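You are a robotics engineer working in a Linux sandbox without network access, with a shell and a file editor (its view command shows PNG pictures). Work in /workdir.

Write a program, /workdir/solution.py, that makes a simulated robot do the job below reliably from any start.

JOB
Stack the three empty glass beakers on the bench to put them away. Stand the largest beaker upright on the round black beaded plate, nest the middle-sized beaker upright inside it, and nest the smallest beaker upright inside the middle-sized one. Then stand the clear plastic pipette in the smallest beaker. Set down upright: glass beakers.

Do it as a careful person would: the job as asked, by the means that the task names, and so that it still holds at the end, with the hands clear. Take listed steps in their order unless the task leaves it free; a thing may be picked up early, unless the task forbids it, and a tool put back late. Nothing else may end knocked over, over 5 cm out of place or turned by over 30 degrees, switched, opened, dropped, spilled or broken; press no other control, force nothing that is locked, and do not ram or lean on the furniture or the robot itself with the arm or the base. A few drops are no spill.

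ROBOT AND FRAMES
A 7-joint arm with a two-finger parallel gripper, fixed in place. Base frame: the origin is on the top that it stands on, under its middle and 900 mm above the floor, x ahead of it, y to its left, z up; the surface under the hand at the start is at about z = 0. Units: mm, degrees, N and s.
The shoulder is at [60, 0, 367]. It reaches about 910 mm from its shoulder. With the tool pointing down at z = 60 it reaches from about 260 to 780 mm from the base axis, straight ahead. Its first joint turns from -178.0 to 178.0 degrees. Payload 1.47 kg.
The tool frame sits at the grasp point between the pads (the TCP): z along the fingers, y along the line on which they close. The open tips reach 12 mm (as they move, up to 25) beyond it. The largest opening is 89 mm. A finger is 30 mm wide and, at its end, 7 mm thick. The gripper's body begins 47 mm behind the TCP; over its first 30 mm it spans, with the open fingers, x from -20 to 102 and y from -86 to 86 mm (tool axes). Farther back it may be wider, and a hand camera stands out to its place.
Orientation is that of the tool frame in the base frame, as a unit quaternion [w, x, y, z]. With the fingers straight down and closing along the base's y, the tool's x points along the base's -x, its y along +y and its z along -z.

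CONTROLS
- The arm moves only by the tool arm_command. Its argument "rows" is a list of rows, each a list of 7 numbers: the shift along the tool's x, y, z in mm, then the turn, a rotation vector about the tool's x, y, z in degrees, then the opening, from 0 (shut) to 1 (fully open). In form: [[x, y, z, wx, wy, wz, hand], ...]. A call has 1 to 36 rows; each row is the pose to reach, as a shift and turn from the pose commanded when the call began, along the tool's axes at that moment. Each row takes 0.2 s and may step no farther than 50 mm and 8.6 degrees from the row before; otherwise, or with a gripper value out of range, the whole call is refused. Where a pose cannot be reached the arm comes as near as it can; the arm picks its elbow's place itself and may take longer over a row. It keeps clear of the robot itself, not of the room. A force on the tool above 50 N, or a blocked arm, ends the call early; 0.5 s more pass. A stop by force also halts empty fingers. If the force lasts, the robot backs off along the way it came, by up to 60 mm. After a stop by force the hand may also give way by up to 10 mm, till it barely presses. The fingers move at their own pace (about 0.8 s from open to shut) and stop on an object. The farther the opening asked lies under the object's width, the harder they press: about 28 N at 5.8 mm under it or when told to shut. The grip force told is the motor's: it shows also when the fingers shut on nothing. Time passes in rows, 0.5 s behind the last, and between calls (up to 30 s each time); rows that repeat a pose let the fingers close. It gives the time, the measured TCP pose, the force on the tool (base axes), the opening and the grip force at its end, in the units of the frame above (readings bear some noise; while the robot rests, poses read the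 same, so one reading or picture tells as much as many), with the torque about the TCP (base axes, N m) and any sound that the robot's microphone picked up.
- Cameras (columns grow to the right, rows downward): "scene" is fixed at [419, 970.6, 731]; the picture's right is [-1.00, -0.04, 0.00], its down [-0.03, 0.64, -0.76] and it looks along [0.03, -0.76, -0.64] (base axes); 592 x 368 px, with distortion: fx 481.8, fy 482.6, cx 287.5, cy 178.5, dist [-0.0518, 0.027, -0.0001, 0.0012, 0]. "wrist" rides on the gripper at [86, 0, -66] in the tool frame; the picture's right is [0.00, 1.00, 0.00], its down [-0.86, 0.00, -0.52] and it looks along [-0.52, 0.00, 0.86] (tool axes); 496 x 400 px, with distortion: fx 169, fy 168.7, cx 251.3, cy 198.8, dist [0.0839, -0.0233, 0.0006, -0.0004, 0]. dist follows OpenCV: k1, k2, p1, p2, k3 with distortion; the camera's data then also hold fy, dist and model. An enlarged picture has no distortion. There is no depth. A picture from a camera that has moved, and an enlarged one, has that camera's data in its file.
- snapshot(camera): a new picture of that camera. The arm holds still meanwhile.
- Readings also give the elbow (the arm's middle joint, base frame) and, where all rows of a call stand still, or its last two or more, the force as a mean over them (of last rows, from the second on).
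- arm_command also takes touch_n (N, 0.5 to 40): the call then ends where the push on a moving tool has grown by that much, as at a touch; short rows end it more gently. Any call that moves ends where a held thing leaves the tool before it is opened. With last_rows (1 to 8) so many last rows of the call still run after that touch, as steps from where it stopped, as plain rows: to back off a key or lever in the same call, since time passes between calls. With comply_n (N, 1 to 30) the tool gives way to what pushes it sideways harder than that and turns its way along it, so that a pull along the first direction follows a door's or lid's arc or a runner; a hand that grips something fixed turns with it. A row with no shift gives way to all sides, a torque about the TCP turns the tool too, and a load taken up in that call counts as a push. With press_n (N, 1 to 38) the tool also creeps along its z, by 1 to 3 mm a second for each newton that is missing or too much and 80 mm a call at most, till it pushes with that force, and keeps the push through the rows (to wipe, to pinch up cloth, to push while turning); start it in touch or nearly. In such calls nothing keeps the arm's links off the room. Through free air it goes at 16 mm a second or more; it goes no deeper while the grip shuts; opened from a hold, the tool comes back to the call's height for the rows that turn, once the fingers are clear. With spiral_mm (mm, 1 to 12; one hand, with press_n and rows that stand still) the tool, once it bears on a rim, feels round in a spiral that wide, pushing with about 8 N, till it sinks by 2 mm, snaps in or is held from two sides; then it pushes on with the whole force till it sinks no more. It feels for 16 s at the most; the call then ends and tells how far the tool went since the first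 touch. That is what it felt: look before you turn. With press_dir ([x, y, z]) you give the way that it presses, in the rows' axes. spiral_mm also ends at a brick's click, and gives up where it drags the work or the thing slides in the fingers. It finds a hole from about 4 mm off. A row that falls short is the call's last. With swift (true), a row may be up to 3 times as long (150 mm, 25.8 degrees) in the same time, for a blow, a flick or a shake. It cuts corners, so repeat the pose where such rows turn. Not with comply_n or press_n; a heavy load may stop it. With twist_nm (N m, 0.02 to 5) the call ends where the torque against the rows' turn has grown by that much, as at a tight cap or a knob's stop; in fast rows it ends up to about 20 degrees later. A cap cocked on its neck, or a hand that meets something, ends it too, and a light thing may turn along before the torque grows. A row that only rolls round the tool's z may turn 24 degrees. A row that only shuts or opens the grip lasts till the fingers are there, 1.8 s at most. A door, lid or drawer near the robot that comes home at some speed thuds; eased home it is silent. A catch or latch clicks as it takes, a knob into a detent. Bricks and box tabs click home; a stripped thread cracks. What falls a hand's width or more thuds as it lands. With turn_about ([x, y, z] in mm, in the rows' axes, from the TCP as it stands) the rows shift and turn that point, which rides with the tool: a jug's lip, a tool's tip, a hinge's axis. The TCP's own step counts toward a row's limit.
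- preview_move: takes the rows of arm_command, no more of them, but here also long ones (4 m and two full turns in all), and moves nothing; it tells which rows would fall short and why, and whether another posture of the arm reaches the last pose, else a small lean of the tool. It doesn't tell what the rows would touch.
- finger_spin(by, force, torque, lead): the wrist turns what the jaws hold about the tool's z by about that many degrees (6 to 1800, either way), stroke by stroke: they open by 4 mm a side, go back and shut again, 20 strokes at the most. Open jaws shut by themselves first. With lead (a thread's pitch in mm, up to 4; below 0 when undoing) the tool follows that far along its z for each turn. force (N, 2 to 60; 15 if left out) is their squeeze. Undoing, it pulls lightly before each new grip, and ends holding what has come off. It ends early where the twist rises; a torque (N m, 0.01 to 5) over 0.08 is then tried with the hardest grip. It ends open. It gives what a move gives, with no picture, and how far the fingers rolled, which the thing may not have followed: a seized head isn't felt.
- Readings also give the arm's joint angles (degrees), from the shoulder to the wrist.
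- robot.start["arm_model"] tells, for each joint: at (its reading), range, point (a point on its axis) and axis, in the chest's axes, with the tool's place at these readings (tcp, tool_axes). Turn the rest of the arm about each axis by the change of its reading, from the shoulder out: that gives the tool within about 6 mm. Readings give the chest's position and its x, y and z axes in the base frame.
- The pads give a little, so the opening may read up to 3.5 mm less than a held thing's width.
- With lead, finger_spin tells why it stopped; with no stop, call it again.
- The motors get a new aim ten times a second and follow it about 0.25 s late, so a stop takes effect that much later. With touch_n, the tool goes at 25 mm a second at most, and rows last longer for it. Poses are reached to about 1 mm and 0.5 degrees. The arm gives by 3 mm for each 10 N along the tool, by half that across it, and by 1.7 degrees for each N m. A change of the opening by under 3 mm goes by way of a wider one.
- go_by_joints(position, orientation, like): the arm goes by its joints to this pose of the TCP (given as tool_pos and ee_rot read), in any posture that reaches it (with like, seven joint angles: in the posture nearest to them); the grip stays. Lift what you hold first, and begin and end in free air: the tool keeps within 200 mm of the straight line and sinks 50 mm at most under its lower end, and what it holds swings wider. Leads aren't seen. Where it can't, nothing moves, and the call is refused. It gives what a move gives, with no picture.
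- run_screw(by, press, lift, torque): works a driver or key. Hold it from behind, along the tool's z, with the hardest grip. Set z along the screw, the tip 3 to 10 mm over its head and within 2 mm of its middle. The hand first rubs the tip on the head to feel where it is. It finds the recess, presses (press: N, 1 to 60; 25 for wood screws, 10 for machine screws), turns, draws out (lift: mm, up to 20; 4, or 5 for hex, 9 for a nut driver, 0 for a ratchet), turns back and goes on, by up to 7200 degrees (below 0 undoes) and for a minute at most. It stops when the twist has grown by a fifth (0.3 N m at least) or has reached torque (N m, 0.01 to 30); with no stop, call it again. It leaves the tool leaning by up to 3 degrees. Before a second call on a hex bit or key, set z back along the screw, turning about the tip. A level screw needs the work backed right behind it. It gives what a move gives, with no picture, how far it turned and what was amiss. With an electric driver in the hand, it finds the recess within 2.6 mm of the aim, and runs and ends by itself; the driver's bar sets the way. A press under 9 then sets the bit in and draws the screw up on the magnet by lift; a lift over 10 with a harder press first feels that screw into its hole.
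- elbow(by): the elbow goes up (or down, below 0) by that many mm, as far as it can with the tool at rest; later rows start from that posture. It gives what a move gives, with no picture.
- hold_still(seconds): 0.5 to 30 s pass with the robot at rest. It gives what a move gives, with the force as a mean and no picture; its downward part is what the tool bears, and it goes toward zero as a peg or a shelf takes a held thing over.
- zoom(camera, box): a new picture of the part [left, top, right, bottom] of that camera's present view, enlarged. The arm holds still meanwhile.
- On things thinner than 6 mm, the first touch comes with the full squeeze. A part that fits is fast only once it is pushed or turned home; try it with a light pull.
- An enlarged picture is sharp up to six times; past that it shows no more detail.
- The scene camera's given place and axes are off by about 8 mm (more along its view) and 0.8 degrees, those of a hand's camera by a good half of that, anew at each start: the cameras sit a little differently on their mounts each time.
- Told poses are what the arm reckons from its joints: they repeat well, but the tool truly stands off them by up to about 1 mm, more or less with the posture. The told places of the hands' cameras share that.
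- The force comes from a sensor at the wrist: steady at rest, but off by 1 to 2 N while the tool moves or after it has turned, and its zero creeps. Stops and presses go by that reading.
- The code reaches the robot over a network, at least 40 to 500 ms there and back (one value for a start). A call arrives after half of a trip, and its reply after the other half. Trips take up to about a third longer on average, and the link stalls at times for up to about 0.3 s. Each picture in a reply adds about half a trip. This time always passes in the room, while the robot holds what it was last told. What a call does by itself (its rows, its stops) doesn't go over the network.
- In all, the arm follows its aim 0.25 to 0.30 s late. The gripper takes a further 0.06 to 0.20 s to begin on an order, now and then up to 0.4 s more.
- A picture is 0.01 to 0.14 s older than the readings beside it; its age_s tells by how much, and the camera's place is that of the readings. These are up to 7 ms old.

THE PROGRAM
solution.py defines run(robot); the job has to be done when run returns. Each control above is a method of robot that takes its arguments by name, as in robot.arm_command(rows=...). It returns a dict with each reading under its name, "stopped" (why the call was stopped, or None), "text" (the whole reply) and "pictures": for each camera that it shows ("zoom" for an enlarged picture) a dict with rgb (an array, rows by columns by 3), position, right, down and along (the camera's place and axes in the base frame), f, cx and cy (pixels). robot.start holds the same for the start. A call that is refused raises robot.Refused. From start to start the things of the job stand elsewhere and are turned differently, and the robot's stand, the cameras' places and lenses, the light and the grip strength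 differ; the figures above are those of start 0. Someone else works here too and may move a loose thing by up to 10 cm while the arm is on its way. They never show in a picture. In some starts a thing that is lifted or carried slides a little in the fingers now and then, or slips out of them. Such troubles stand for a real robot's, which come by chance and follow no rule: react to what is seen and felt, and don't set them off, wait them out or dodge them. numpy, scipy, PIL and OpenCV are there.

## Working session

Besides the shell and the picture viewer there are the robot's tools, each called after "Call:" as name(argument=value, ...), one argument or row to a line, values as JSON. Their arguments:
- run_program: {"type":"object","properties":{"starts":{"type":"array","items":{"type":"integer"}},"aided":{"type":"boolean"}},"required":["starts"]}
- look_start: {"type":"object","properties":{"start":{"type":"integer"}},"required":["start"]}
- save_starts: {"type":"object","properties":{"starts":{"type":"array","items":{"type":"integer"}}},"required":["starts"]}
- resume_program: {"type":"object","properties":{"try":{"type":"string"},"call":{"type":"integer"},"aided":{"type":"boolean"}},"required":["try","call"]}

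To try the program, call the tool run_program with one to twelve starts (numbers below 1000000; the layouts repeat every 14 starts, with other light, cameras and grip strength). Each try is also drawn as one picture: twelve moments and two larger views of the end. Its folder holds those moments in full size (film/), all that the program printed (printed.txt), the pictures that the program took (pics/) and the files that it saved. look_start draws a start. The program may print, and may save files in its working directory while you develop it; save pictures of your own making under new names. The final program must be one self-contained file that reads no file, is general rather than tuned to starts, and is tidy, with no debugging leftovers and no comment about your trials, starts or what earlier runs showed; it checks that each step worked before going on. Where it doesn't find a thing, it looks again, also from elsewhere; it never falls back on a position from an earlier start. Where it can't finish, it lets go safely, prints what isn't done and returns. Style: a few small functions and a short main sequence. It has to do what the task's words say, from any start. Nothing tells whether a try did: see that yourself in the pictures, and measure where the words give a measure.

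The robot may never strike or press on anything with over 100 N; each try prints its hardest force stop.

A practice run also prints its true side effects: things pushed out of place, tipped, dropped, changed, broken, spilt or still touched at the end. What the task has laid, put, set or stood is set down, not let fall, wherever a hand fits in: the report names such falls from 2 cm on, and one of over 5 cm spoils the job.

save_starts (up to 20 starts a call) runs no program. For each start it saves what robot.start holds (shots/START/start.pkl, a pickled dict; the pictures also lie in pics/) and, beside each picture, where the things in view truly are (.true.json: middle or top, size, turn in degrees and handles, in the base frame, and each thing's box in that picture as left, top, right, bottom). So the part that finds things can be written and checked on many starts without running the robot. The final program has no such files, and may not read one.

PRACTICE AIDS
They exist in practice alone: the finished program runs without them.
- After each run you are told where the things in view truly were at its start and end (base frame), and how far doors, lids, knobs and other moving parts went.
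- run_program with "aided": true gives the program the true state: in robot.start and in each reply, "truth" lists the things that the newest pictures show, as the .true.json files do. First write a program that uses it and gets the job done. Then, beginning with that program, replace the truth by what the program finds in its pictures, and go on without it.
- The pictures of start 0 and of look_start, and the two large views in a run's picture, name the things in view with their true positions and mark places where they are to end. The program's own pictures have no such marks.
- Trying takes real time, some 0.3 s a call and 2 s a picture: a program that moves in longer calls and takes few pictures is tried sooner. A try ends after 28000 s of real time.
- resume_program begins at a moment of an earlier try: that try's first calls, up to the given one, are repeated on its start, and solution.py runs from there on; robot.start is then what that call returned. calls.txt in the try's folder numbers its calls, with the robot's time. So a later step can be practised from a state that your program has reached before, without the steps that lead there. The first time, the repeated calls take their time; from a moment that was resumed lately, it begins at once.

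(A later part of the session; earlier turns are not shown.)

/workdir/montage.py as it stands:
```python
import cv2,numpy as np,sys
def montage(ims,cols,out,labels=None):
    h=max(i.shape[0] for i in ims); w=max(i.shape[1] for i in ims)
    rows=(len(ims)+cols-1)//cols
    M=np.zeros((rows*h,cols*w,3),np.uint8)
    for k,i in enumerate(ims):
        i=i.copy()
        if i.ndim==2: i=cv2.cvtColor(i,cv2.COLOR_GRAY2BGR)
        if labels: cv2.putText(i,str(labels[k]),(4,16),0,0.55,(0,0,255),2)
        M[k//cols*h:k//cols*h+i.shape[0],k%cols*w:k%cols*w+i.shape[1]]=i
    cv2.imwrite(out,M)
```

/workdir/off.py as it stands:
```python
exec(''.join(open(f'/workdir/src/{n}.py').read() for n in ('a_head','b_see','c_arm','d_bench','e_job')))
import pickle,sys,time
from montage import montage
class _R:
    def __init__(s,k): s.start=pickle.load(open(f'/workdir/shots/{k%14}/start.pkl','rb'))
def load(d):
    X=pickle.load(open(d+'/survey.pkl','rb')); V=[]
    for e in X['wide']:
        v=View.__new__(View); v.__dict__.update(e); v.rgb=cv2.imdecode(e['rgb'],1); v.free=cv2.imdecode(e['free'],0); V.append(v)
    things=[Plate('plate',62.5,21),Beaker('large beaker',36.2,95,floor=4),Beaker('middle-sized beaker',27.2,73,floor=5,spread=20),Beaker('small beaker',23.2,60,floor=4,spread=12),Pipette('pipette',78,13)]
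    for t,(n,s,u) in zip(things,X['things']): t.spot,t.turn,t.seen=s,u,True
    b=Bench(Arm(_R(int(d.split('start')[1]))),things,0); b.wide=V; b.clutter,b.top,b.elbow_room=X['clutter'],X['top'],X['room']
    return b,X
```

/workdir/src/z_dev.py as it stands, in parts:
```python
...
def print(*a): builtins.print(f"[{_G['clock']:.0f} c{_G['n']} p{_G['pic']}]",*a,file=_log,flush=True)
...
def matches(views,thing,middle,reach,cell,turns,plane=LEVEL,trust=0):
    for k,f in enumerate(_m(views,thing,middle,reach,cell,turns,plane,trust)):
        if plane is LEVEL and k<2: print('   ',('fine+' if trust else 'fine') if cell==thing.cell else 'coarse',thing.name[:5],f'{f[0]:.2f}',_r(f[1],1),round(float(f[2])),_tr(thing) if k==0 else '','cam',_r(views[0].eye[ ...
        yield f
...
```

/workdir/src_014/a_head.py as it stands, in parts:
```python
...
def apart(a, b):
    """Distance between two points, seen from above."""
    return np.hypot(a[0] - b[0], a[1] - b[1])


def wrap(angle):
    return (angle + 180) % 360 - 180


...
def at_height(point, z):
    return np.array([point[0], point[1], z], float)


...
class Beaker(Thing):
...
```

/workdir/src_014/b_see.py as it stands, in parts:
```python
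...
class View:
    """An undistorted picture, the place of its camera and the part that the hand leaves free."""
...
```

```bash
cd /workdir && cat > t19.py <<'EOF'
exec(open('off.py').read())
import glob
def stack(d,k):
    X=pickle.load(open(f'{d}/stack_{k}.pkl','rb')); V=[]
    for e in X['V']:
        v=View.__new__(View); v.__dict__.update(e); v.rgb=cv2.imdecode(e['rgb'],1); v.free=cv2.imdecode(e['free'],0); V.append(v)
    return X,V
L=Beaker('large glass beaker',36.2,95); M=Beaker('glass beaker',27.2,73); S=Beaker('small glass beaker',23.2,60)
if __name__=='__main__':
  for d in sorted(glob.glob('runs/014_*')):
    out=[]
    for th,k,prev,z,r in ((L,'l',None,101,20),(M,'m','l',83,9),(S,'s','m',74,4)):
        X,V=stack(d,k); c=at_height(X['T'][th.name]['centre'],z)
        s,p,t=next(matches(V,th,c,r,.4,th.nearby)); out.append(f"{k} {s:.2f} e{apart(p,c):.1f} t{wrap(t-X['T'][th.name]['yaw']):4.0f}")
        if prev: out.append(f"(abs {next(matches(stack(d,prev)[1],th,c,r,.4,th.nearby))[0]:.2f})")
    print(d[9:].ljust(8),*out)
  montage([v.rgb[...,::-1] for k in 'ms' for v in stack(d,k)[1]],3,'v/a.png')
EOF
python3 t19.py
```

```text
start1   l 0.40 e0.0 t  -1 m 0.19 e0.4 t  11 (abs 0.09) s 0.17 e3.4 t  79 (abs 0.12)
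start10  l 0.37 e0.8 t   5 m 0.21 e0.9 t   3 (abs 0.09) s 0.17 e3.7 t   4 (abs 0.14)
start12  l 0.35 e0.6 t   5 m 0.20 e0.6 t   2 (abs 0.08) s 0.17 e2.7 t  30 (abs 0.12)
start13  l 0.39 e2.2 t   0 m 0.21 e1.6 t   5 (abs 0.08) s 0.18 e2.0 t 131 (abs 0.12)
start6   l 0.39 e1.4 t   5 m 0.24 e1.7 t   2 (abs 0.09) s 0.19 e1.6 t   0 (abs 0.13)
start8   l 0.40 e0.4 t   5 m 0.21 e0.6 t  -7 (abs 0.09) s 0.17 e3.8 t -13 (abs 0.13)
```

View /workdir/v/a.png

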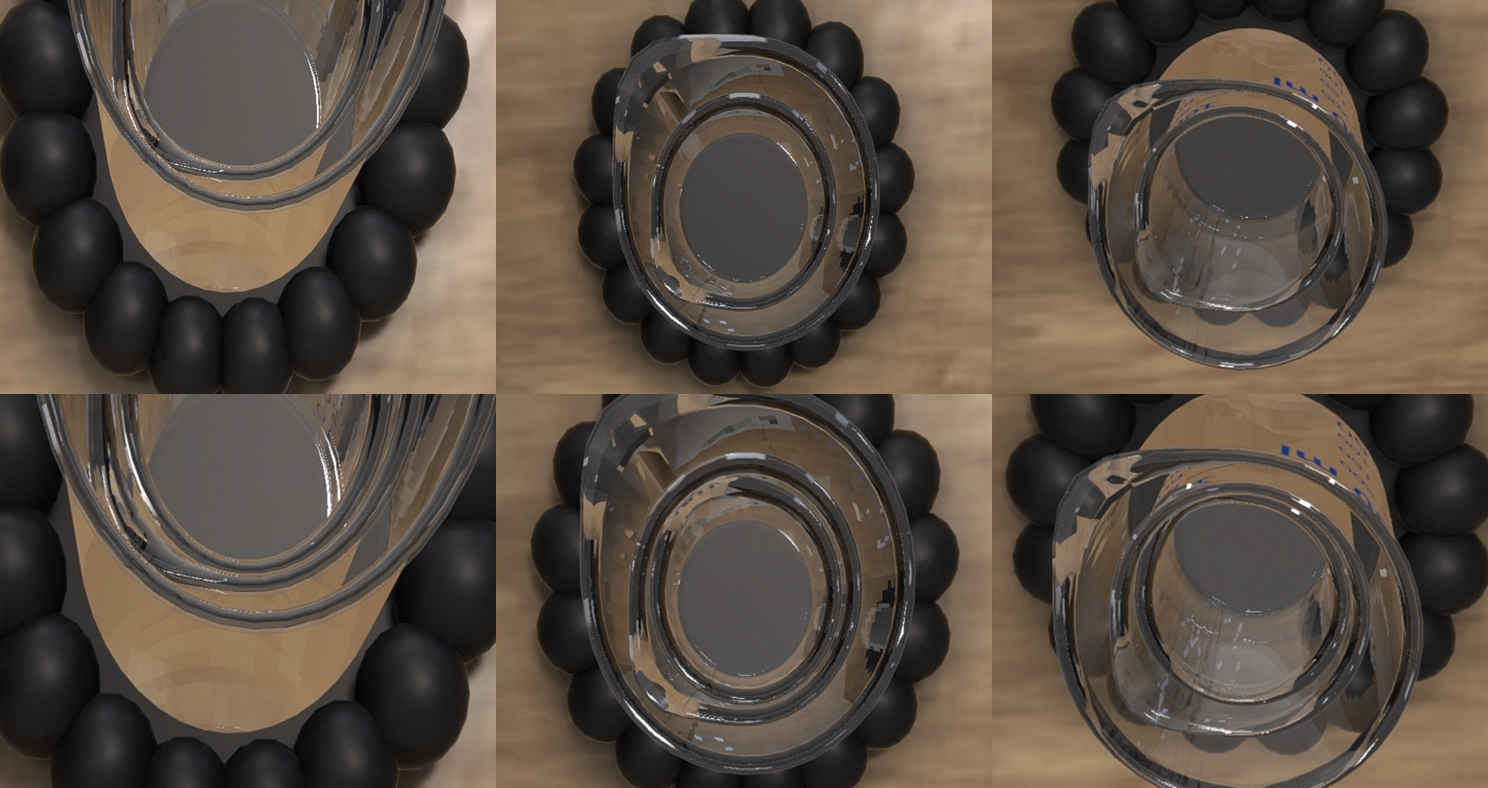

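```bash
cd /workdir && cat src/a_head.py src/b_see.py
```

```text
"""Nest three glass beakers on the beaded plate and stand the pipette in the smallest one.

Everything is found by its outline in the hand camera's pictures. A beaker leaves no room for
fingers round the next smaller one, so those two are held from within, by spreading the fingers.
Units are mm, degrees and N; places are in the base frame.
"""
from contextlib import suppress
from dataclasses import dataclass
from itertools import cycle, islice

import cv2
import numpy as np
from scipy.optimize import least_squares
from scipy.spatial import cKDTree
from scipy.spatial.distance import cdist
from scipy.spatial.transform import Rotation

OPEN = 88.9                          # the gripper's largest opening
SHOULDER = np.array([60.0, 0, 0])    # the foot of the axis that the arm swings round
HIGH = 300                           # at this height the hand passes over all that is on the bench
UP = np.array([0, 0, 1.0])
LEVEL = Rotation.identity()


class Setback(Exception):
    """A step did not go as planned."""


# ---------------------------------------------------------------- geometry

def heading(point):
    return np.degrees(np.arctan2(point[1], point[0] - SHOULDER[0]))


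def apart(a, b):
    """Distance between two points, seen from above."""
    return np.hypot(a[0] - b[0], a[1] - b[1])


def wrap(angle):
    return (angle + 180) % 360 - 180


def toward(angle):
    return np.array([np.cos(np.radians(angle)), np.sin(np.radians(angle)), 0])


def polar(distance, angle, z=0):
    return SHOULDER + distance * toward(angle) + z * UP


def at_height(point, z):
    return np.array([point[0], point[1], z], float)


def tool_frame(facing, lean=0):
    """Fingers down, with the camera on the side of `facing` and the fingers leaning that way."""
    return Rotation.from_euler('ZYX', [facing, -lean, 180], degrees=True)


def facing_and_lean(rot):
    facing, pitch, _ = rot.as_euler('ZYX', degrees=True)
    return facing, -pitch


def box(xs, ys, zs, step=12):
    """Points that fill a box."""
    axes = [np.linspace(a, b, 2 + int(abs(b - a) / step)) for a, b in (xs, ys, zs)]
    return np.stack(np.meshgrid(*axes), -1).reshape(-1, 3)


def fingers(width):
    """The fingers and their links, as boxes in the tool frame."""
    tip, knuckle = 25 - 13 * (width / OPEN) ** 2, 60 + 26 * width / OPEN
    parts = [((-15, 15), (width / 2, width / 2 + 12), (-35, tip)),
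             ((-20, 20), (width / 2, width / 2 + 30), (-50, tip - 45)),
             ((-20, 20), (0, knuckle), (-90, -50))]
    return [box(*part) * [1, side, 1] for part in parts for side in (-1, 1)]


def hand_shape(width):
    """Points that fill the fingers, the gripper's body, its camera and the wrist."""
    return np.vstack(fingers(width) + [box((-37, 37), (-50, 50), (-160, -55), 20),
                                       box((-70, -35), (-30, 30), (-130, -85), 20),
                                       box((37, 102), (-18, 18), (-130, -50), 20),
                                       box((-45, 45), (-45, 45), (-280, -160), 25)])


# ---------------------------------------------------------------- the things of the job

@dataclass(eq=False)
class Thing:
    name: str
    radius: float
    height: float
    spot: np.ndarray = None    # the middle of its foot, where it was last seen
    turn: float = 0.0
    seen: bool = False         # whether a close look has confirmed it

    def shape(self):
        """Points that fill it, relative to its spot."""
        ring = self.radius * np.array([toward(a) for a in range(0, 360, 15)])
        return np.vstack([ring + z * UP for z in np.linspace(0, self.height, 8)])


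@dataclass(eq=False)
class Beaker(Thing):
    floor: float = 0.0     # thickness of its bottom
    spread: float = 0.0    # the opening that holds it from within; 0 if it is held from outside
    cell, order, halo, sure = 0.3, 2, 0.6, 0.28
    turns, nearby = np.arange(0, 360, 45), np.arange(0, 360, 15)

    @property
    def level(self):
        return self.height - 1

    def outline(self, x, y):
        """Signed distance from the outer edge of the rim, with the spout along x."""
        spout = 0.2 * np.exp(-0.5 * (np.arctan2(y, x) / 0.37) ** 2)
        return np.hypot(x, y) - self.radius * (1 + spout)

    @staticmethod
    def shade(rgb):
        return np.log(cv2.cvtColor(rgb, cv2.COLOR_RGB2GRAY) + np.float32(20))


class Plate(Thing):
    floor, level = 7, 11
    cell, order, halo, sure = 1.0, 1, 0, 0.45
    turns = nearby = np.zeros(1)
    shade = staticmethod(Beaker.shade)

    def outline(self, x, y):
        return np.hypot(x, y) - (self.radius - 1)


class Pipette(Thing):
    level = 5
    cell, order, halo, sure = 0.6, 1, 0, 0.6
    turns, nearby = np.arange(0, 360, 3), np.arange(-6, 6.1, 0.75)

    def outline(self, x, y):
        """Signed distance from its edge, with the bulb along x."""
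        half = np.interp(x, [-78, -70, -38, 32, 43, 72, 78], [1.4, 2.4, 4.5, 4.5, 7.2, 7.2, 4])
        return np.maximum(np.abs(y) - half, np.abs(x) - self.radius)

    def shape(self):
        return np.outer(np.linspace(-1, 1, 15), self.radius * toward(self.turn)) + self.height * UP

    @staticmethod
    def shade(rgb):
        return 0.5 * np.log(rgb[..., 0] + np.float32(10)) - np.log(rgb[..., 2] + np.float32(10))


# ---------------------------------------------------------------- pictures

def warmth(rgb):
    """How much redder than blue each pixel is: high on wood, in shadow as well."""
    colour = cv2.GaussianBlur(rgb.astype(np.float32), (0, 0), 1) + 8
    return np.log(colour[..., 0] / colour[..., 2])


class View:
    """An undistorted picture, the place of its camera and the part that the hand leaves free."""

    def __init__(self, picture, fix=np.zeros(6), hidden=()):
        self.rgb = picture['rgb']
        self.lens = np.array([[picture['f'], 0, picture['cx']], [0, picture['f'], picture['cy']], [0, 0, 1]])
        self.told = np.array(picture['position']), np.c_[picture['right'], picture['down'], picture['along']]
        self.correct(fix)
        self.free = np.ones(self.rgb.shape[:2], np.uint8)
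        for part in hidden:
            cv2.fillConvexPoly(self.free, cv2.convexHull(self.pixels(part).astype(np.int32)), 0)

    def correct(self, fix):
        """Shift and turn the camera by `fix`, in its own axes, from where it is said to be."""
        place, axes = self.told
        self.eye = place + axes @ fix[:3]
        self.axes = axes @ Rotation.from_rotvec(fix[3:], degrees=True).as_matrix()

    def pixels(self, points):
        rays = (points - self.eye) @ self.axes @ self.lens.T
        return rays[:, :2] / np.maximum(rays[:, 2:], 1)

    def on_bench(self, pixels):
        rays = np.c_[pixels, np.ones(len(pixels))] @ np.linalg.inv(self.lens).T @ self.axes.T
        return self.eye - rays * self.eye[2] / np.minimum(rays[:, 2:], -1e-3)

    def flatten(self, image, middle, half, cell, plane=LEVEL):
        """The image laid on a square of a plane, and a mask of the cells that it really shows."""
        n = int(half / cell)
        ex, ey = plane.apply([[cell, 0, 0], [0, cell, 0]])
        warp = self.lens @ self.axes.T @ np.c_[ex, ey, middle - n * (ex + ey) - self.eye]
        size, inverse = (2 * n + 1, 2 * n + 1), cv2.WARP_INVERSE_MAP
        flat = cv2.warpPerspective(image, warp, size, None, inverse | cv2.INTER_LINEAR, cv2.BORDER_REPLICATE)
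        index = np.arange(2 * n + 1, dtype=np.float32)
        ahead = warp[2, 0] * index + warp[2, 1] * index[:, None] + warp[2, 2] > 0
        return flat, cv2.warpPerspective(self.free, warp, size, None, inverse) * ahead


def grain(view, half=330, cell=0.8):
    """Pixels and descriptors of marks in the wood that can be recognised from another side."""
    middle = view.on_bench([np.array(view.free.shape[::-1]) / 2])[0]
    gray, mask = view.flatten(cv2.cvtColor(view.rgb, cv2.COLOR_RGB2GRAY), middle, half, cell)
    gray = gray.astype(np.float32)
    gray = np.clip(600 * gray / (cv2.GaussianBlur(gray, (0, 0), 12) + 1) - 472, 0, 255).astype(np.uint8)
    sift = cv2.SIFT_create(1500)
    marks = sift.detect(gray, cv2.erode(mask, np.ones((15, 15))))
    for mark in marks:
        mark.angle = 0
    marks, descriptors = sift.compute(gray, marks)
    places = middle + cell * (np.array([[*m.pt, 0] for m in marks]).reshape(-1, 3) - int(half / cell) * (1 - UP))
    return places, view.pixels(places), descriptors


def calibrate(views):
    """Correct the hand camera's mounting, so that all views agree on where the wood's marks are."""
    marked = [(view, *grain(view)) for view in views]
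    marked = [entry for entry in marked if len(entry[1]) > 10]
    pairs = []
    for k, (one, places, pixels, looks) in enumerate(marked):
        for other, places2, pixels2, looks2 in marked[:k]:
            if np.linalg.norm(one.eye - other.eye) > 5:
                near = np.uint8(cdist(places, places2) < 30)
                best = cv2.BFMatcher().knnMatch(looks, looks2, 2, near)
                same = [m[0] for m in best if len(m) == 2 and m[0].distance < 0.65 * m[1].distance]
                if len(same) > 10:
                    pairs.append((one, pixels[[m.queryIdx for m in same]],
                                  other, pixels2[[m.trainIdx for m in same]]))

    def misfit(fix):
        for view in views:
            view.correct(fix)
        gaps = [(one.on_bench(a) - other.on_bench(b))[:, :2].ravel() for one, a, other, b in pairs]
        return np.concatenate(gaps + [fix * np.repeat([0.05, 0.5], 3)])

    fix = np.zeros(6)
    for scale in (5, 1, 0.5):
        fix = least_squares(misfit, fix, loss='cauchy', f_scale=scale).x
    misfit(fix)
    return fix


def edges(views, thing, middle, half, cell, plane):
    """The direction of the edges on a plane, as complex numbers, averaged over the views."""
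    total, count = 0, 0
    for view in views:
        flat, mask = view.flatten(thing.shade(view.rgb), middle, half, cell, plane)
        mask = cv2.erode(mask, np.ones((7, 7)))
        flat = cv2.GaussianBlur(flat, (0, 0), 0.9)
        slope = (cv2.Sobel(flat, -1, 1, 0) + 1j * cv2.Sobel(flat, -1, 0, 1)) * mask
        noise = 2.5 * np.median(np.abs(slope[mask > 0])) if mask.any() else 1
        total = total + (slope / np.hypot(np.abs(slope), noise + 1e-6)) ** thing.order
        count = count + mask
    return np.complex64(total / (np.maximum(count, 1) + (len(views) > 1)))


def stencil(thing, turn, cell):
    """The edges that the thing makes when it is turned so."""
    n = int(1.2 * thing.radius / cell) + 8
    y, x = np.mgrid[-n:n + 1, -n:n + 1] * cell
    c, s, _ = toward(turn)
    gap = thing.outline(c * x + s * y, c * y - s * x) / cell + thing.halo
    dy, dx = np.gradient(gap)
    line, halo = np.exp(-0.5 * (gap / 1.3) ** 2), np.exp(-0.5 * (gap / 1.3 - 3) ** 2)
    return np.complex64((line - thing.halo * halo) / line.sum() * np.exp(1j * thing.order * np.arctan2(dy, dx)))


def matches(views, thing, middle, reach, cell, turns, plane=LEVEL, trust=0):
    """Yield (score, place, turn) of the fits of the thing's outline within reach, best first.

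    A fit right at the middle counts for more, by the share `trust`."""
    field = edges(views, thing, middle, reach + 1.2 * thing.radius + 8 * cell, cell, plane)
    score, best_turn = np.zeros((2, *field.shape), np.float32)
    for turn in turns:
        kernel = stencil(thing, turn, cell)
        fit = sum(cv2.filter2D(part(field), -1, part(kernel), borderType=cv2.BORDER_CONSTANT)
                  for part in (np.real, np.imag))
        best_turn[fit > score] = turn
        score = np.maximum(score, fit)
    offset = (np.indices(score.shape, np.float32) - len(score) // 2) * cell
    distance = np.hypot(*offset)
    score *= (distance <= reach) * (1 + trust * np.exp(-0.5 * (distance / 2.5) ** 2))
    while True:
        row, column = np.unravel_index(score.argmax(), score.shape)
        y, x = offset[:, row, column]
        yield score[row, column], middle + plane.apply([x, y, 0]), wrap(best_turn[row, column])
        cv2.circle(score, (int(column), int(row)), int(0.7 * thing.radius / cell), 0, -1)
```

```bash
cd /workdir && cat src/c_arm.py src/d_bench.py
```

```text
# ---------------------------------------------------------------- the arm

class Arm:
    def __init__(self, robot):
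        self.robot = robot
        self.note(robot.start)
        self.opening = OPEN
        self.load = None      # the thing in the hand
        self.slack = OPEN     # the opening that lets go of it
        self.origin = None    # the tool's pose when it took hold
        self.bumps = []       # the tool frames in which moves have failed
        self.fix = np.zeros(6)
        self.camera = camera = robot.start['pictures']['wrist']
        self.eye = self.rot.inv().apply(np.array(camera['position']) - self.pos)
        self.gaze = self.rot.inv().apply([camera['right'], camera['down'], camera['along']]).T

    def note(self, reply):
        self.pos = np.array(reply['tool_pos'], float)
        self.rot = Rotation.from_quat(np.roll(reply['ee_rot'], -1))
        self.width = reply['width']
        return reply

    def forward(self, angles):
        """The places of the joints and of the tool, and the tool's axes, at these joint angles."""
        model = self.robot.start['arm_model']
        points, axes = np.array([*model['point'], model['tcp']]), np.array(model['tool_axes']).T
        for k in reversed(range(7)):
            turn = cv2.Rodrigues(np.radians(angles[k] - model['at'][k]) * np.array(model['axis'][k]))[0]
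            points[k:], axes = points[k] + (points[k:] - points[k]) @ turn.T, turn @ axes
        return points + self.robot.start['chest position'], axes

    def joints(self, pos, rot):
        """Joint angles that reach the pose with the elbow up and the wrist unflipped, or None."""
        low, high = np.array(self.robot.start['arm_model']['range']).T + [[4], [-4]]
        low[3], wanted = 24, rot.as_matrix()

        def error(angles):
            points, axes = self.forward(angles)
            return np.r_[points[-1] - pos, 200 * (axes - wanted).ravel(), 0.02 * angles[2], 0.005 * angles[4]]

        guess = [heading(pos), 20, 0, 100, 0, 50, wrap(heading(pos) - facing_and_lean(rot)[0])]
        fit = least_squares(error, np.clip(guess, low, high), bounds=(low, high), max_nfev=40)
        return fit.x if np.linalg.norm(fit.fun[:12]) < 1 else None

    def forearm(self, angles):
        """Points that fill the wrist's end of the forearm, in the tool frame."""
        points, axes = self.forward(angles)
        ball = 52 * Rotation.create_group('I').apply(UP)
        return (np.vstack([p + ball for p in np.linspace(points[4], points[3], 12)[:6]]) - points[-1]) @ axes

    def move(self, pos, rot=None, step=35, touch=None, within=12):
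        """Go straight to a pose, or until a push of `touch` N. It is a setback not to get `within` so far."""
        shift = self.rot.inv().apply(pos - self.pos)
        turn = (self.rot.inv() * (self.rot if rot is None else rot)).as_rotvec(degrees=True)
        count = min(36, 1 + int(max(np.linalg.norm(shift) / step, np.linalg.norm(turn) / 7)))
        rows = [[*(k * np.r_[shift, turn] / count).tolist(), self.opening / OPEN] for k in range(1, count + 1)]
        guard = {'touch_n': touch} if touch else {}
        stopped = self.note(self.robot.arm_command(rows=rows, **guard))['stopped']
        self.check_load()
        if np.linalg.norm(pos - self.pos) > within:
            self.bumps.append(self.rot)
            raise Setback('the hand met something' if stopped else 'the hand fell short')

    def swing(self, pos, rot):
        """Take the empty hand to a pose high over the bench, in the arm's natural posture."""
        if self.pos[2] < HIGH - 10:
            self.move(at_height(self.pos, HIGH))
        like = self.joints(pos, rot)
        if like is None:
            raise Setback('a place is out of reach')
        try:
            self.note(self.robot.go_by_joints(position=pos.tolist(), like=like.tolist(),
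                                              orientation=np.roll(rot.as_quat(), 1).tolist()))
        except self.robot.Refused:
            self.move(pos, rot)

    def grip(self, opening):
        self.opening = float(opening)
        self.note(self.robot.arm_command(rows=[[0, 0, 0, 0, 0, 0, self.opening / OPEN]] * 2))

    def take_hold(self, thing, opening):
        self.slack, self.origin = self.opening, (self.pos, self.rot)
        self.grip(opening)
        self.load = thing
        self.check_load()

    def in_hand(self, points):
        """Points of the load, given where it was picked up, in the tool frame."""
        pos, rot = self.origin
        return rot.inv().apply(points - pos)

    def let_go(self):
        """Release the load, and note where it is now."""
        thing, self.load = self.load, None
        thing.spot = at_height(self.pos + self.rot.apply(self.in_hand(thing.spot)), 0)
        thing.turn += facing_and_lean(self.rot)[0] - facing_and_lean(self.origin[1])[0]
        self.grip(self.slack)

    def check_load(self):
        """A held thing keeps the fingers from reaching the opening asked."""
        if self.load and abs(self.width - self.opening) < 0.7:
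            name = self.load.name
            self.let_go()
            raise Setback(f'the {name} is not in the hand')

    def withdraw(self):
        """Leave the way the hand came in."""
        for point in way_in(self.pos, self.rot)[-2::-1]:
            if point[2] < HIGH + 1:
                self.move(point, step=20)

    def picture(self, corners):
        """An enlarged view of the part of the hand camera's picture that holds these pixels."""
        size = np.array(self.camera['rgb'].shape[1::-1])
        low = np.clip(np.min(corners, 0), 0, size - 40)
        high = np.clip(np.max(corners, 0), low + 40, size)
        reply = self.robot.zoom(camera='wrist', box=np.r_[low, high].tolist())
        hidden = [self.pos + self.rot.apply(part) for part in fingers(self.width)]
        return View(reply['pictures']['zoom'], self.fix, hidden)

    def settle(self):
        self.note(self.robot.hold_still(seconds=0.5))

    def look(self, middle, half, plane=LEVEL):
        """A view of a square round a point."""
        self.settle()
        square = middle + plane.apply(half * np.array([toward(a) for a in range(0, 360, 30)]))
        rays = (self.rot.inv().apply(square - self.pos) - self.eye) @ self.gaze
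        pixels = self.camera['f'] * rays[:, :2] / np.maximum(rays[:, 2:], 1)
        return self.picture(1.04 * pixels + [self.camera['cx'], self.camera['cy']])


def way_in(goal, rot):
    """Waypoints from high over the bench to a goal: down, along the fingers, and down again."""
    over, back = goal + 25 * UP, rot.apply([0, 0, -1])
    entry = over + 120 * back
    return [at_height(entry, max(HIGH, entry[2])), entry, over + 45 * back, over, goal]


# ---------------------------------------------------------------- the bench

def crowding(obstacles, shape, path, rots):
    """The risk that a shape, in the tool frame, meets an obstacle on a path: under 1 if it keeps well clear."""
    poses = [(a + (b - a) * k, rot) for a, b in zip(path, path[1:]) for rot in rots
             for k in np.linspace(0, 1, 2 + int(np.linalg.norm(b - a) / 20))]
    points = np.vstack([pos + rot.apply(shape) for pos, rot in poses])
    return np.exp(-obstacles.query(points, distance_upper_bound=35)[0] / 4).sum()


class Bench:
    """What is known of the bench: where its top is, what stands on it, where the job's things are."""
    SPAN, VOXEL = 1080, 6

    def __init__(self, arm, things, middle):
        self.arm, self.things, self.guesses = arm, things, {}
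        self.middles = cycle(middle + np.array([0, -12, 12]))

    def photograph(self, distance, angle, z, lean, details=(), turn=0):
        self.arm.swing(polar(distance, angle, z), tool_frame(angle + turn, lean))
        self.arm.settle()
        self.wide.append(self.arm.picture([(70, 10), (430, 300)]))
        self.sharp += [self.arm.picture([(x, y), (x + 190, y + 150)]) for x, y in details]

    def spread(self, middle, distance):
        """Three headings that share out the bench's top at that distance."""
        on_top = [angle for angle in middle + np.arange(-60, 61, 2) if self.value(self.top, polar(distance, angle))]
        return np.quantile(on_top, (0.2, 0.5, 0.8)) if on_top else []

    def survey(self):
        """Photograph the bench, each time from other places; map it and take a first guess at each thing."""
        self.sharp, self.wide, middle = [], [], next(self.middles)
        tiles = [(x, y) for x in (68, 238) for y in (0, 130)]
        self.arm.grip(OPEN)
        for angle in (middle + 35, middle, middle - 35):
            self.photograph(380, angle, 500, 30)
        self.chart()
        near, far = self.spread(middle, 500), self.spread(middle, 760)
        for angle in far:
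            self.photograph(640, angle, 480, 30)
        for angle in far[::-1]:
            self.photograph(640, angle, 320, 20, tiles)
        for angle in near:
            self.photograph(400, angle, 320, 0, tiles)
        for turn in (-90, 0, 90):
            self.photograph(450, middle, 260, 0, [(150, 60)], turn)
        self.arm.fix = calibrate(self.sharp)
        for view in self.wide:
            view.correct(self.arm.fix)
        self.chart()
        self.guesses = {thing: self.propose(thing, polar(450, middle), 600) for thing in self.things}

    def value(self, chart, points):
        cells = np.clip(np.round((points[..., :2] + self.SPAN) / self.VOXEL), 0, len(chart) - 1).astype(int)
        return chart[cells[..., 1], cells[..., 0]]

    def layer(self, images, z):
        """The sum of the wide views' images, laid on the level plane at a height."""
        return sum(np.multiply(*view.flatten(np.float32(image), z * UP, self.SPAN, self.VOXEL))
                   for view, image in zip(self.wide, images))

    def chart(self):
        """Map the bare wood and the clutter: what hides bare wood in two views and is seen through in none."""
        tints = [np.uint8(np.clip(200 * warmth(view.rgb) + 60, 0, 255)) for view in self.wide]
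        limit = cv2.threshold(np.concatenate([t.ravel() for t in tints]), 0, 1, cv2.THRESH_OTSU)[0]
        woods = [cv2.medianBlur(np.uint8(tint > limit), 5) for tint in tints]
        hits, looks = self.layer(woods, 0), self.layer(map(np.ones_like, woods), 0)
        agreed = cv2.erode(np.uint8(hits > np.maximum(1.5, 0.75 * looks)), np.ones((5, 5)))
        patches = cv2.findContours(agreed, cv2.RETR_EXTERNAL, cv2.CHAIN_APPROX_SIMPLE)[0]
        self.top = cv2.fillConvexPoly(0 * agreed, cv2.convexHull(max(patches, key=cv2.contourArea)), 1)
        self.top = cv2.dilate(self.top, np.ones((5, 5)))
        bare = cv2.erode(self.top & (hits > 0.5), np.ones((3, 3)))
        self.elbow_room = self.VOXEL * cv2.distanceTransform(bare, cv2.DIST_L2, 5)
        votes = []
        for view, wood in zip(self.wide, woods):
            behind = view.on_bench(np.argwhere(wood < 2)[:, ::-1]).reshape(*wood.shape, 3)
            votes.append(np.where(cv2.erode(wood, np.ones((3, 3))), -100.0, self.value(self.elbow_room, behind) > 0))
        heights = np.arange(0, HIGH - 60, self.VOXEL)
        needed = [np.maximum(1.5, 0.3 * self.layer(map(np.ones_like, woods), z)) for z in heights]
        level, row, column = np.nonzero(np.array([self.layer(votes, z) * self.top for z in heights]) > needed)
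        self.clutter = np.c_[column * self.VOXEL - self.SPAN, row * self.VOXEL - self.SPAN, heights[level]]

    def may_stand(self, thing, place):
        """Round things that are not beakers give themselves away by hiding the wood under them."""
        on_wood = self.value(self.elbow_room, place) > 0 or place[2] > thing.level + 1
        return self.value(self.top, place) and (on_wood or not isinstance(thing, Beaker))

    def propose(self, thing, middle, reach):
        """The likeliest places of a thing in the survey. The first is taken off the clutter."""
        fits = matches(self.sharp, thing, at_height(middle, thing.level), reach, 3.3 * thing.cell, thing.turns)
        guesses = [(at_height(place, 0), turn) for _, place, turn in islice(fits, 20) if self.may_stand(thing, place)]
        if guesses and not thing.seen:
            thing.spot, thing.turn = guesses[0]
        if thing.spot is not None:
            own = cKDTree(thing.spot + thing.shape()).query(self.clutter, distance_upper_bound=25)[0] < 25
            self.clutter = self.clutter[~own]
        return guesses[:3]

    def obstacles(self, *spared):
        shapes = [t.spot + t.shape() for t in self.things if t.spot is not None and t not in spared]
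        return cKDTree(np.vstack([self.clutter, *shapes]))

    def plan(self, spot, options, width, *spared):
        """Of the (offset, tool frame, drawback) options at a spot, the best one in reach, and its risk."""
        obstacles, hand = self.obstacles(*spared), hand_shape(width)
        ways = [way_in(spot + offset, rot) for offset, rot, _ in options]
        risks = [crowding(obstacles, hand, way, [rot]) for way, (_, rot, _) in zip(ways, options)]
        costs = [risk + drawback + 20 * sum((rot * bump.inv()).magnitude() < 0.2 for bump in self.arm.bumps)
                 for risk, (_, rot, drawback) in zip(risks, options)]
        least, best = np.inf, (None, None, np.inf)
        for k in np.argsort(costs):
            offset, rot, _ = options[k]
            angles = self.arm.joints(ways[k][-1], rot) if costs[k] < least else None
            if angles is not None and self.arm.joints(ways[k][0], rot) is not None:
                more = crowding(obstacles, self.arm.forearm(angles), ways[k], [rot])
                if costs[k] + more < least:
                    least, best = costs[k] + more, (offset, rot, risks[k] + more)
        return best

    def carry(self, pos, rot):
        """Take the load to a pose, no higher than it takes to pass over what lies between."""
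        arm = self.arm
        obstacles = self.obstacles(arm.load)
        shape = np.vstack([hand_shape(arm.width), arm.in_hand(arm.load.spot + arm.load.shape())])
        for z in np.linspace(min(max(arm.pos[2], pos[2]), HIGH), HIGH, 5):
            path = [at_height(arm.pos, z), at_height(pos, z)]
            if crowding(obstacles, shape, path, [arm.rot, rot]) < 1:
                break
        arm.move(path[0], step=25)
        arm.move(path[1], rot, step=25)
        arm.move(pos, rot, step=25)

    def free_spot(self, thing, near):
        """A bare place in easy reach, well away from everything and otherwise near a point."""
        others = self.obstacles(thing)
        spots = [polar(r, heading(near) + a) for r in range(340, 540, 20) for a in range(-50, 51, 2)]
        return max(spots, key=lambda spot: min(100, self.value(self.elbow_room, spot),
                                               others.query(spot + 50 * UP)[0]) - 0.05 * apart(spot, near))

    def hover(self, point, aside=0):
        """Bring the camera straight over a point, or that far to its left."""
        distance, angle = apart(point, SHOULDER), heading(point)
        rot = tool_frame(angle + (100 if distance < 390 else 0), 0 if distance < 680 else 30)
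        pos = at_height(polar(min(distance, 800), angle) - rot.apply(self.arm.eye), HIGH)
        self.arm.swing(pos + aside * toward(angle + 90), rot)

    def sight(self, thing, guess=None):
        """Look closely where the thing is known to be, or at a guess; if it is there, note its exact place."""
        spot, turn = guess or (thing.spot, thing.turn)
        middle, trust = spot + thing.level * UP, 0.5 * (thing.seen and not guess)
        view = self.arm.look(middle, 1.2 * thing.radius + 20)
        score, place, turn = next(matches([view], thing, middle, 15, thing.cell, turn + thing.nearby, trust=trust))
        if score < thing.sure or not self.may_stand(thing, place):
            return False
        thing.spot, thing.turn, thing.seen = place - thing.level * UP, turn, True
        return True

    def sight_tilted(self, thing, poses, play):
        """The best (score, middle, plane) of a long thing in the air, fitted near each (middle, plane)."""
        middles = np.array([middle for middle, _ in poses])
        view = self.arm.look(middles.mean(0), thing.radius + 25, poses[len(poses) // 2][1])
        fits = [(*next(matches([view], thing, middle, 10, 0.8, np.arange(-play, play + 1, 1.5), plane)), plane)
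                for middle, plane in poses]
        score, middle, turn, plane = max(fits, key=lambda fit: fit[0])
        return score, middle, plane * Rotation.from_euler('z', turn, degrees=True)

    def glance(self, thing):
        """Look for the thing where it was and, failing that, round there."""
        if self.sight(thing):
            return True
        middle = thing.spot + thing.level * UP
        view = self.arm.look(middle, thing.radius + 140)
        fits = matches([view], thing, middle, 130, 3.3 * thing.cell, thing.turns)
        return any(self.sight(thing, (place - thing.level * UP, turn)) for _, place, turn in islice(fits, 3))

    def places(self, thing):
        """Where to look for a thing: where it was, at the survey's guesses, then at those of a new survey."""
        if thing.seen:
            yield thing.spot, thing.turn
        thing.seen = False
        yield from self.guesses.get(thing, [])
        self.survey()
        yield from self.guesses[thing]

    def find(self, thing):
        """Find a thing. A likeness at another height does not stay put when seen from a second place."""
        for thing.spot, thing.turn in self.places(thing):
            for aside in (0, 80):
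                self.hover(thing.spot, aside)
                if self.glance(thing):
                    self.hover(thing.spot, -40)
                    if self.sight(thing):
                        return
        raise Setback(f'the {thing.name} is nowhere to be seen')
```

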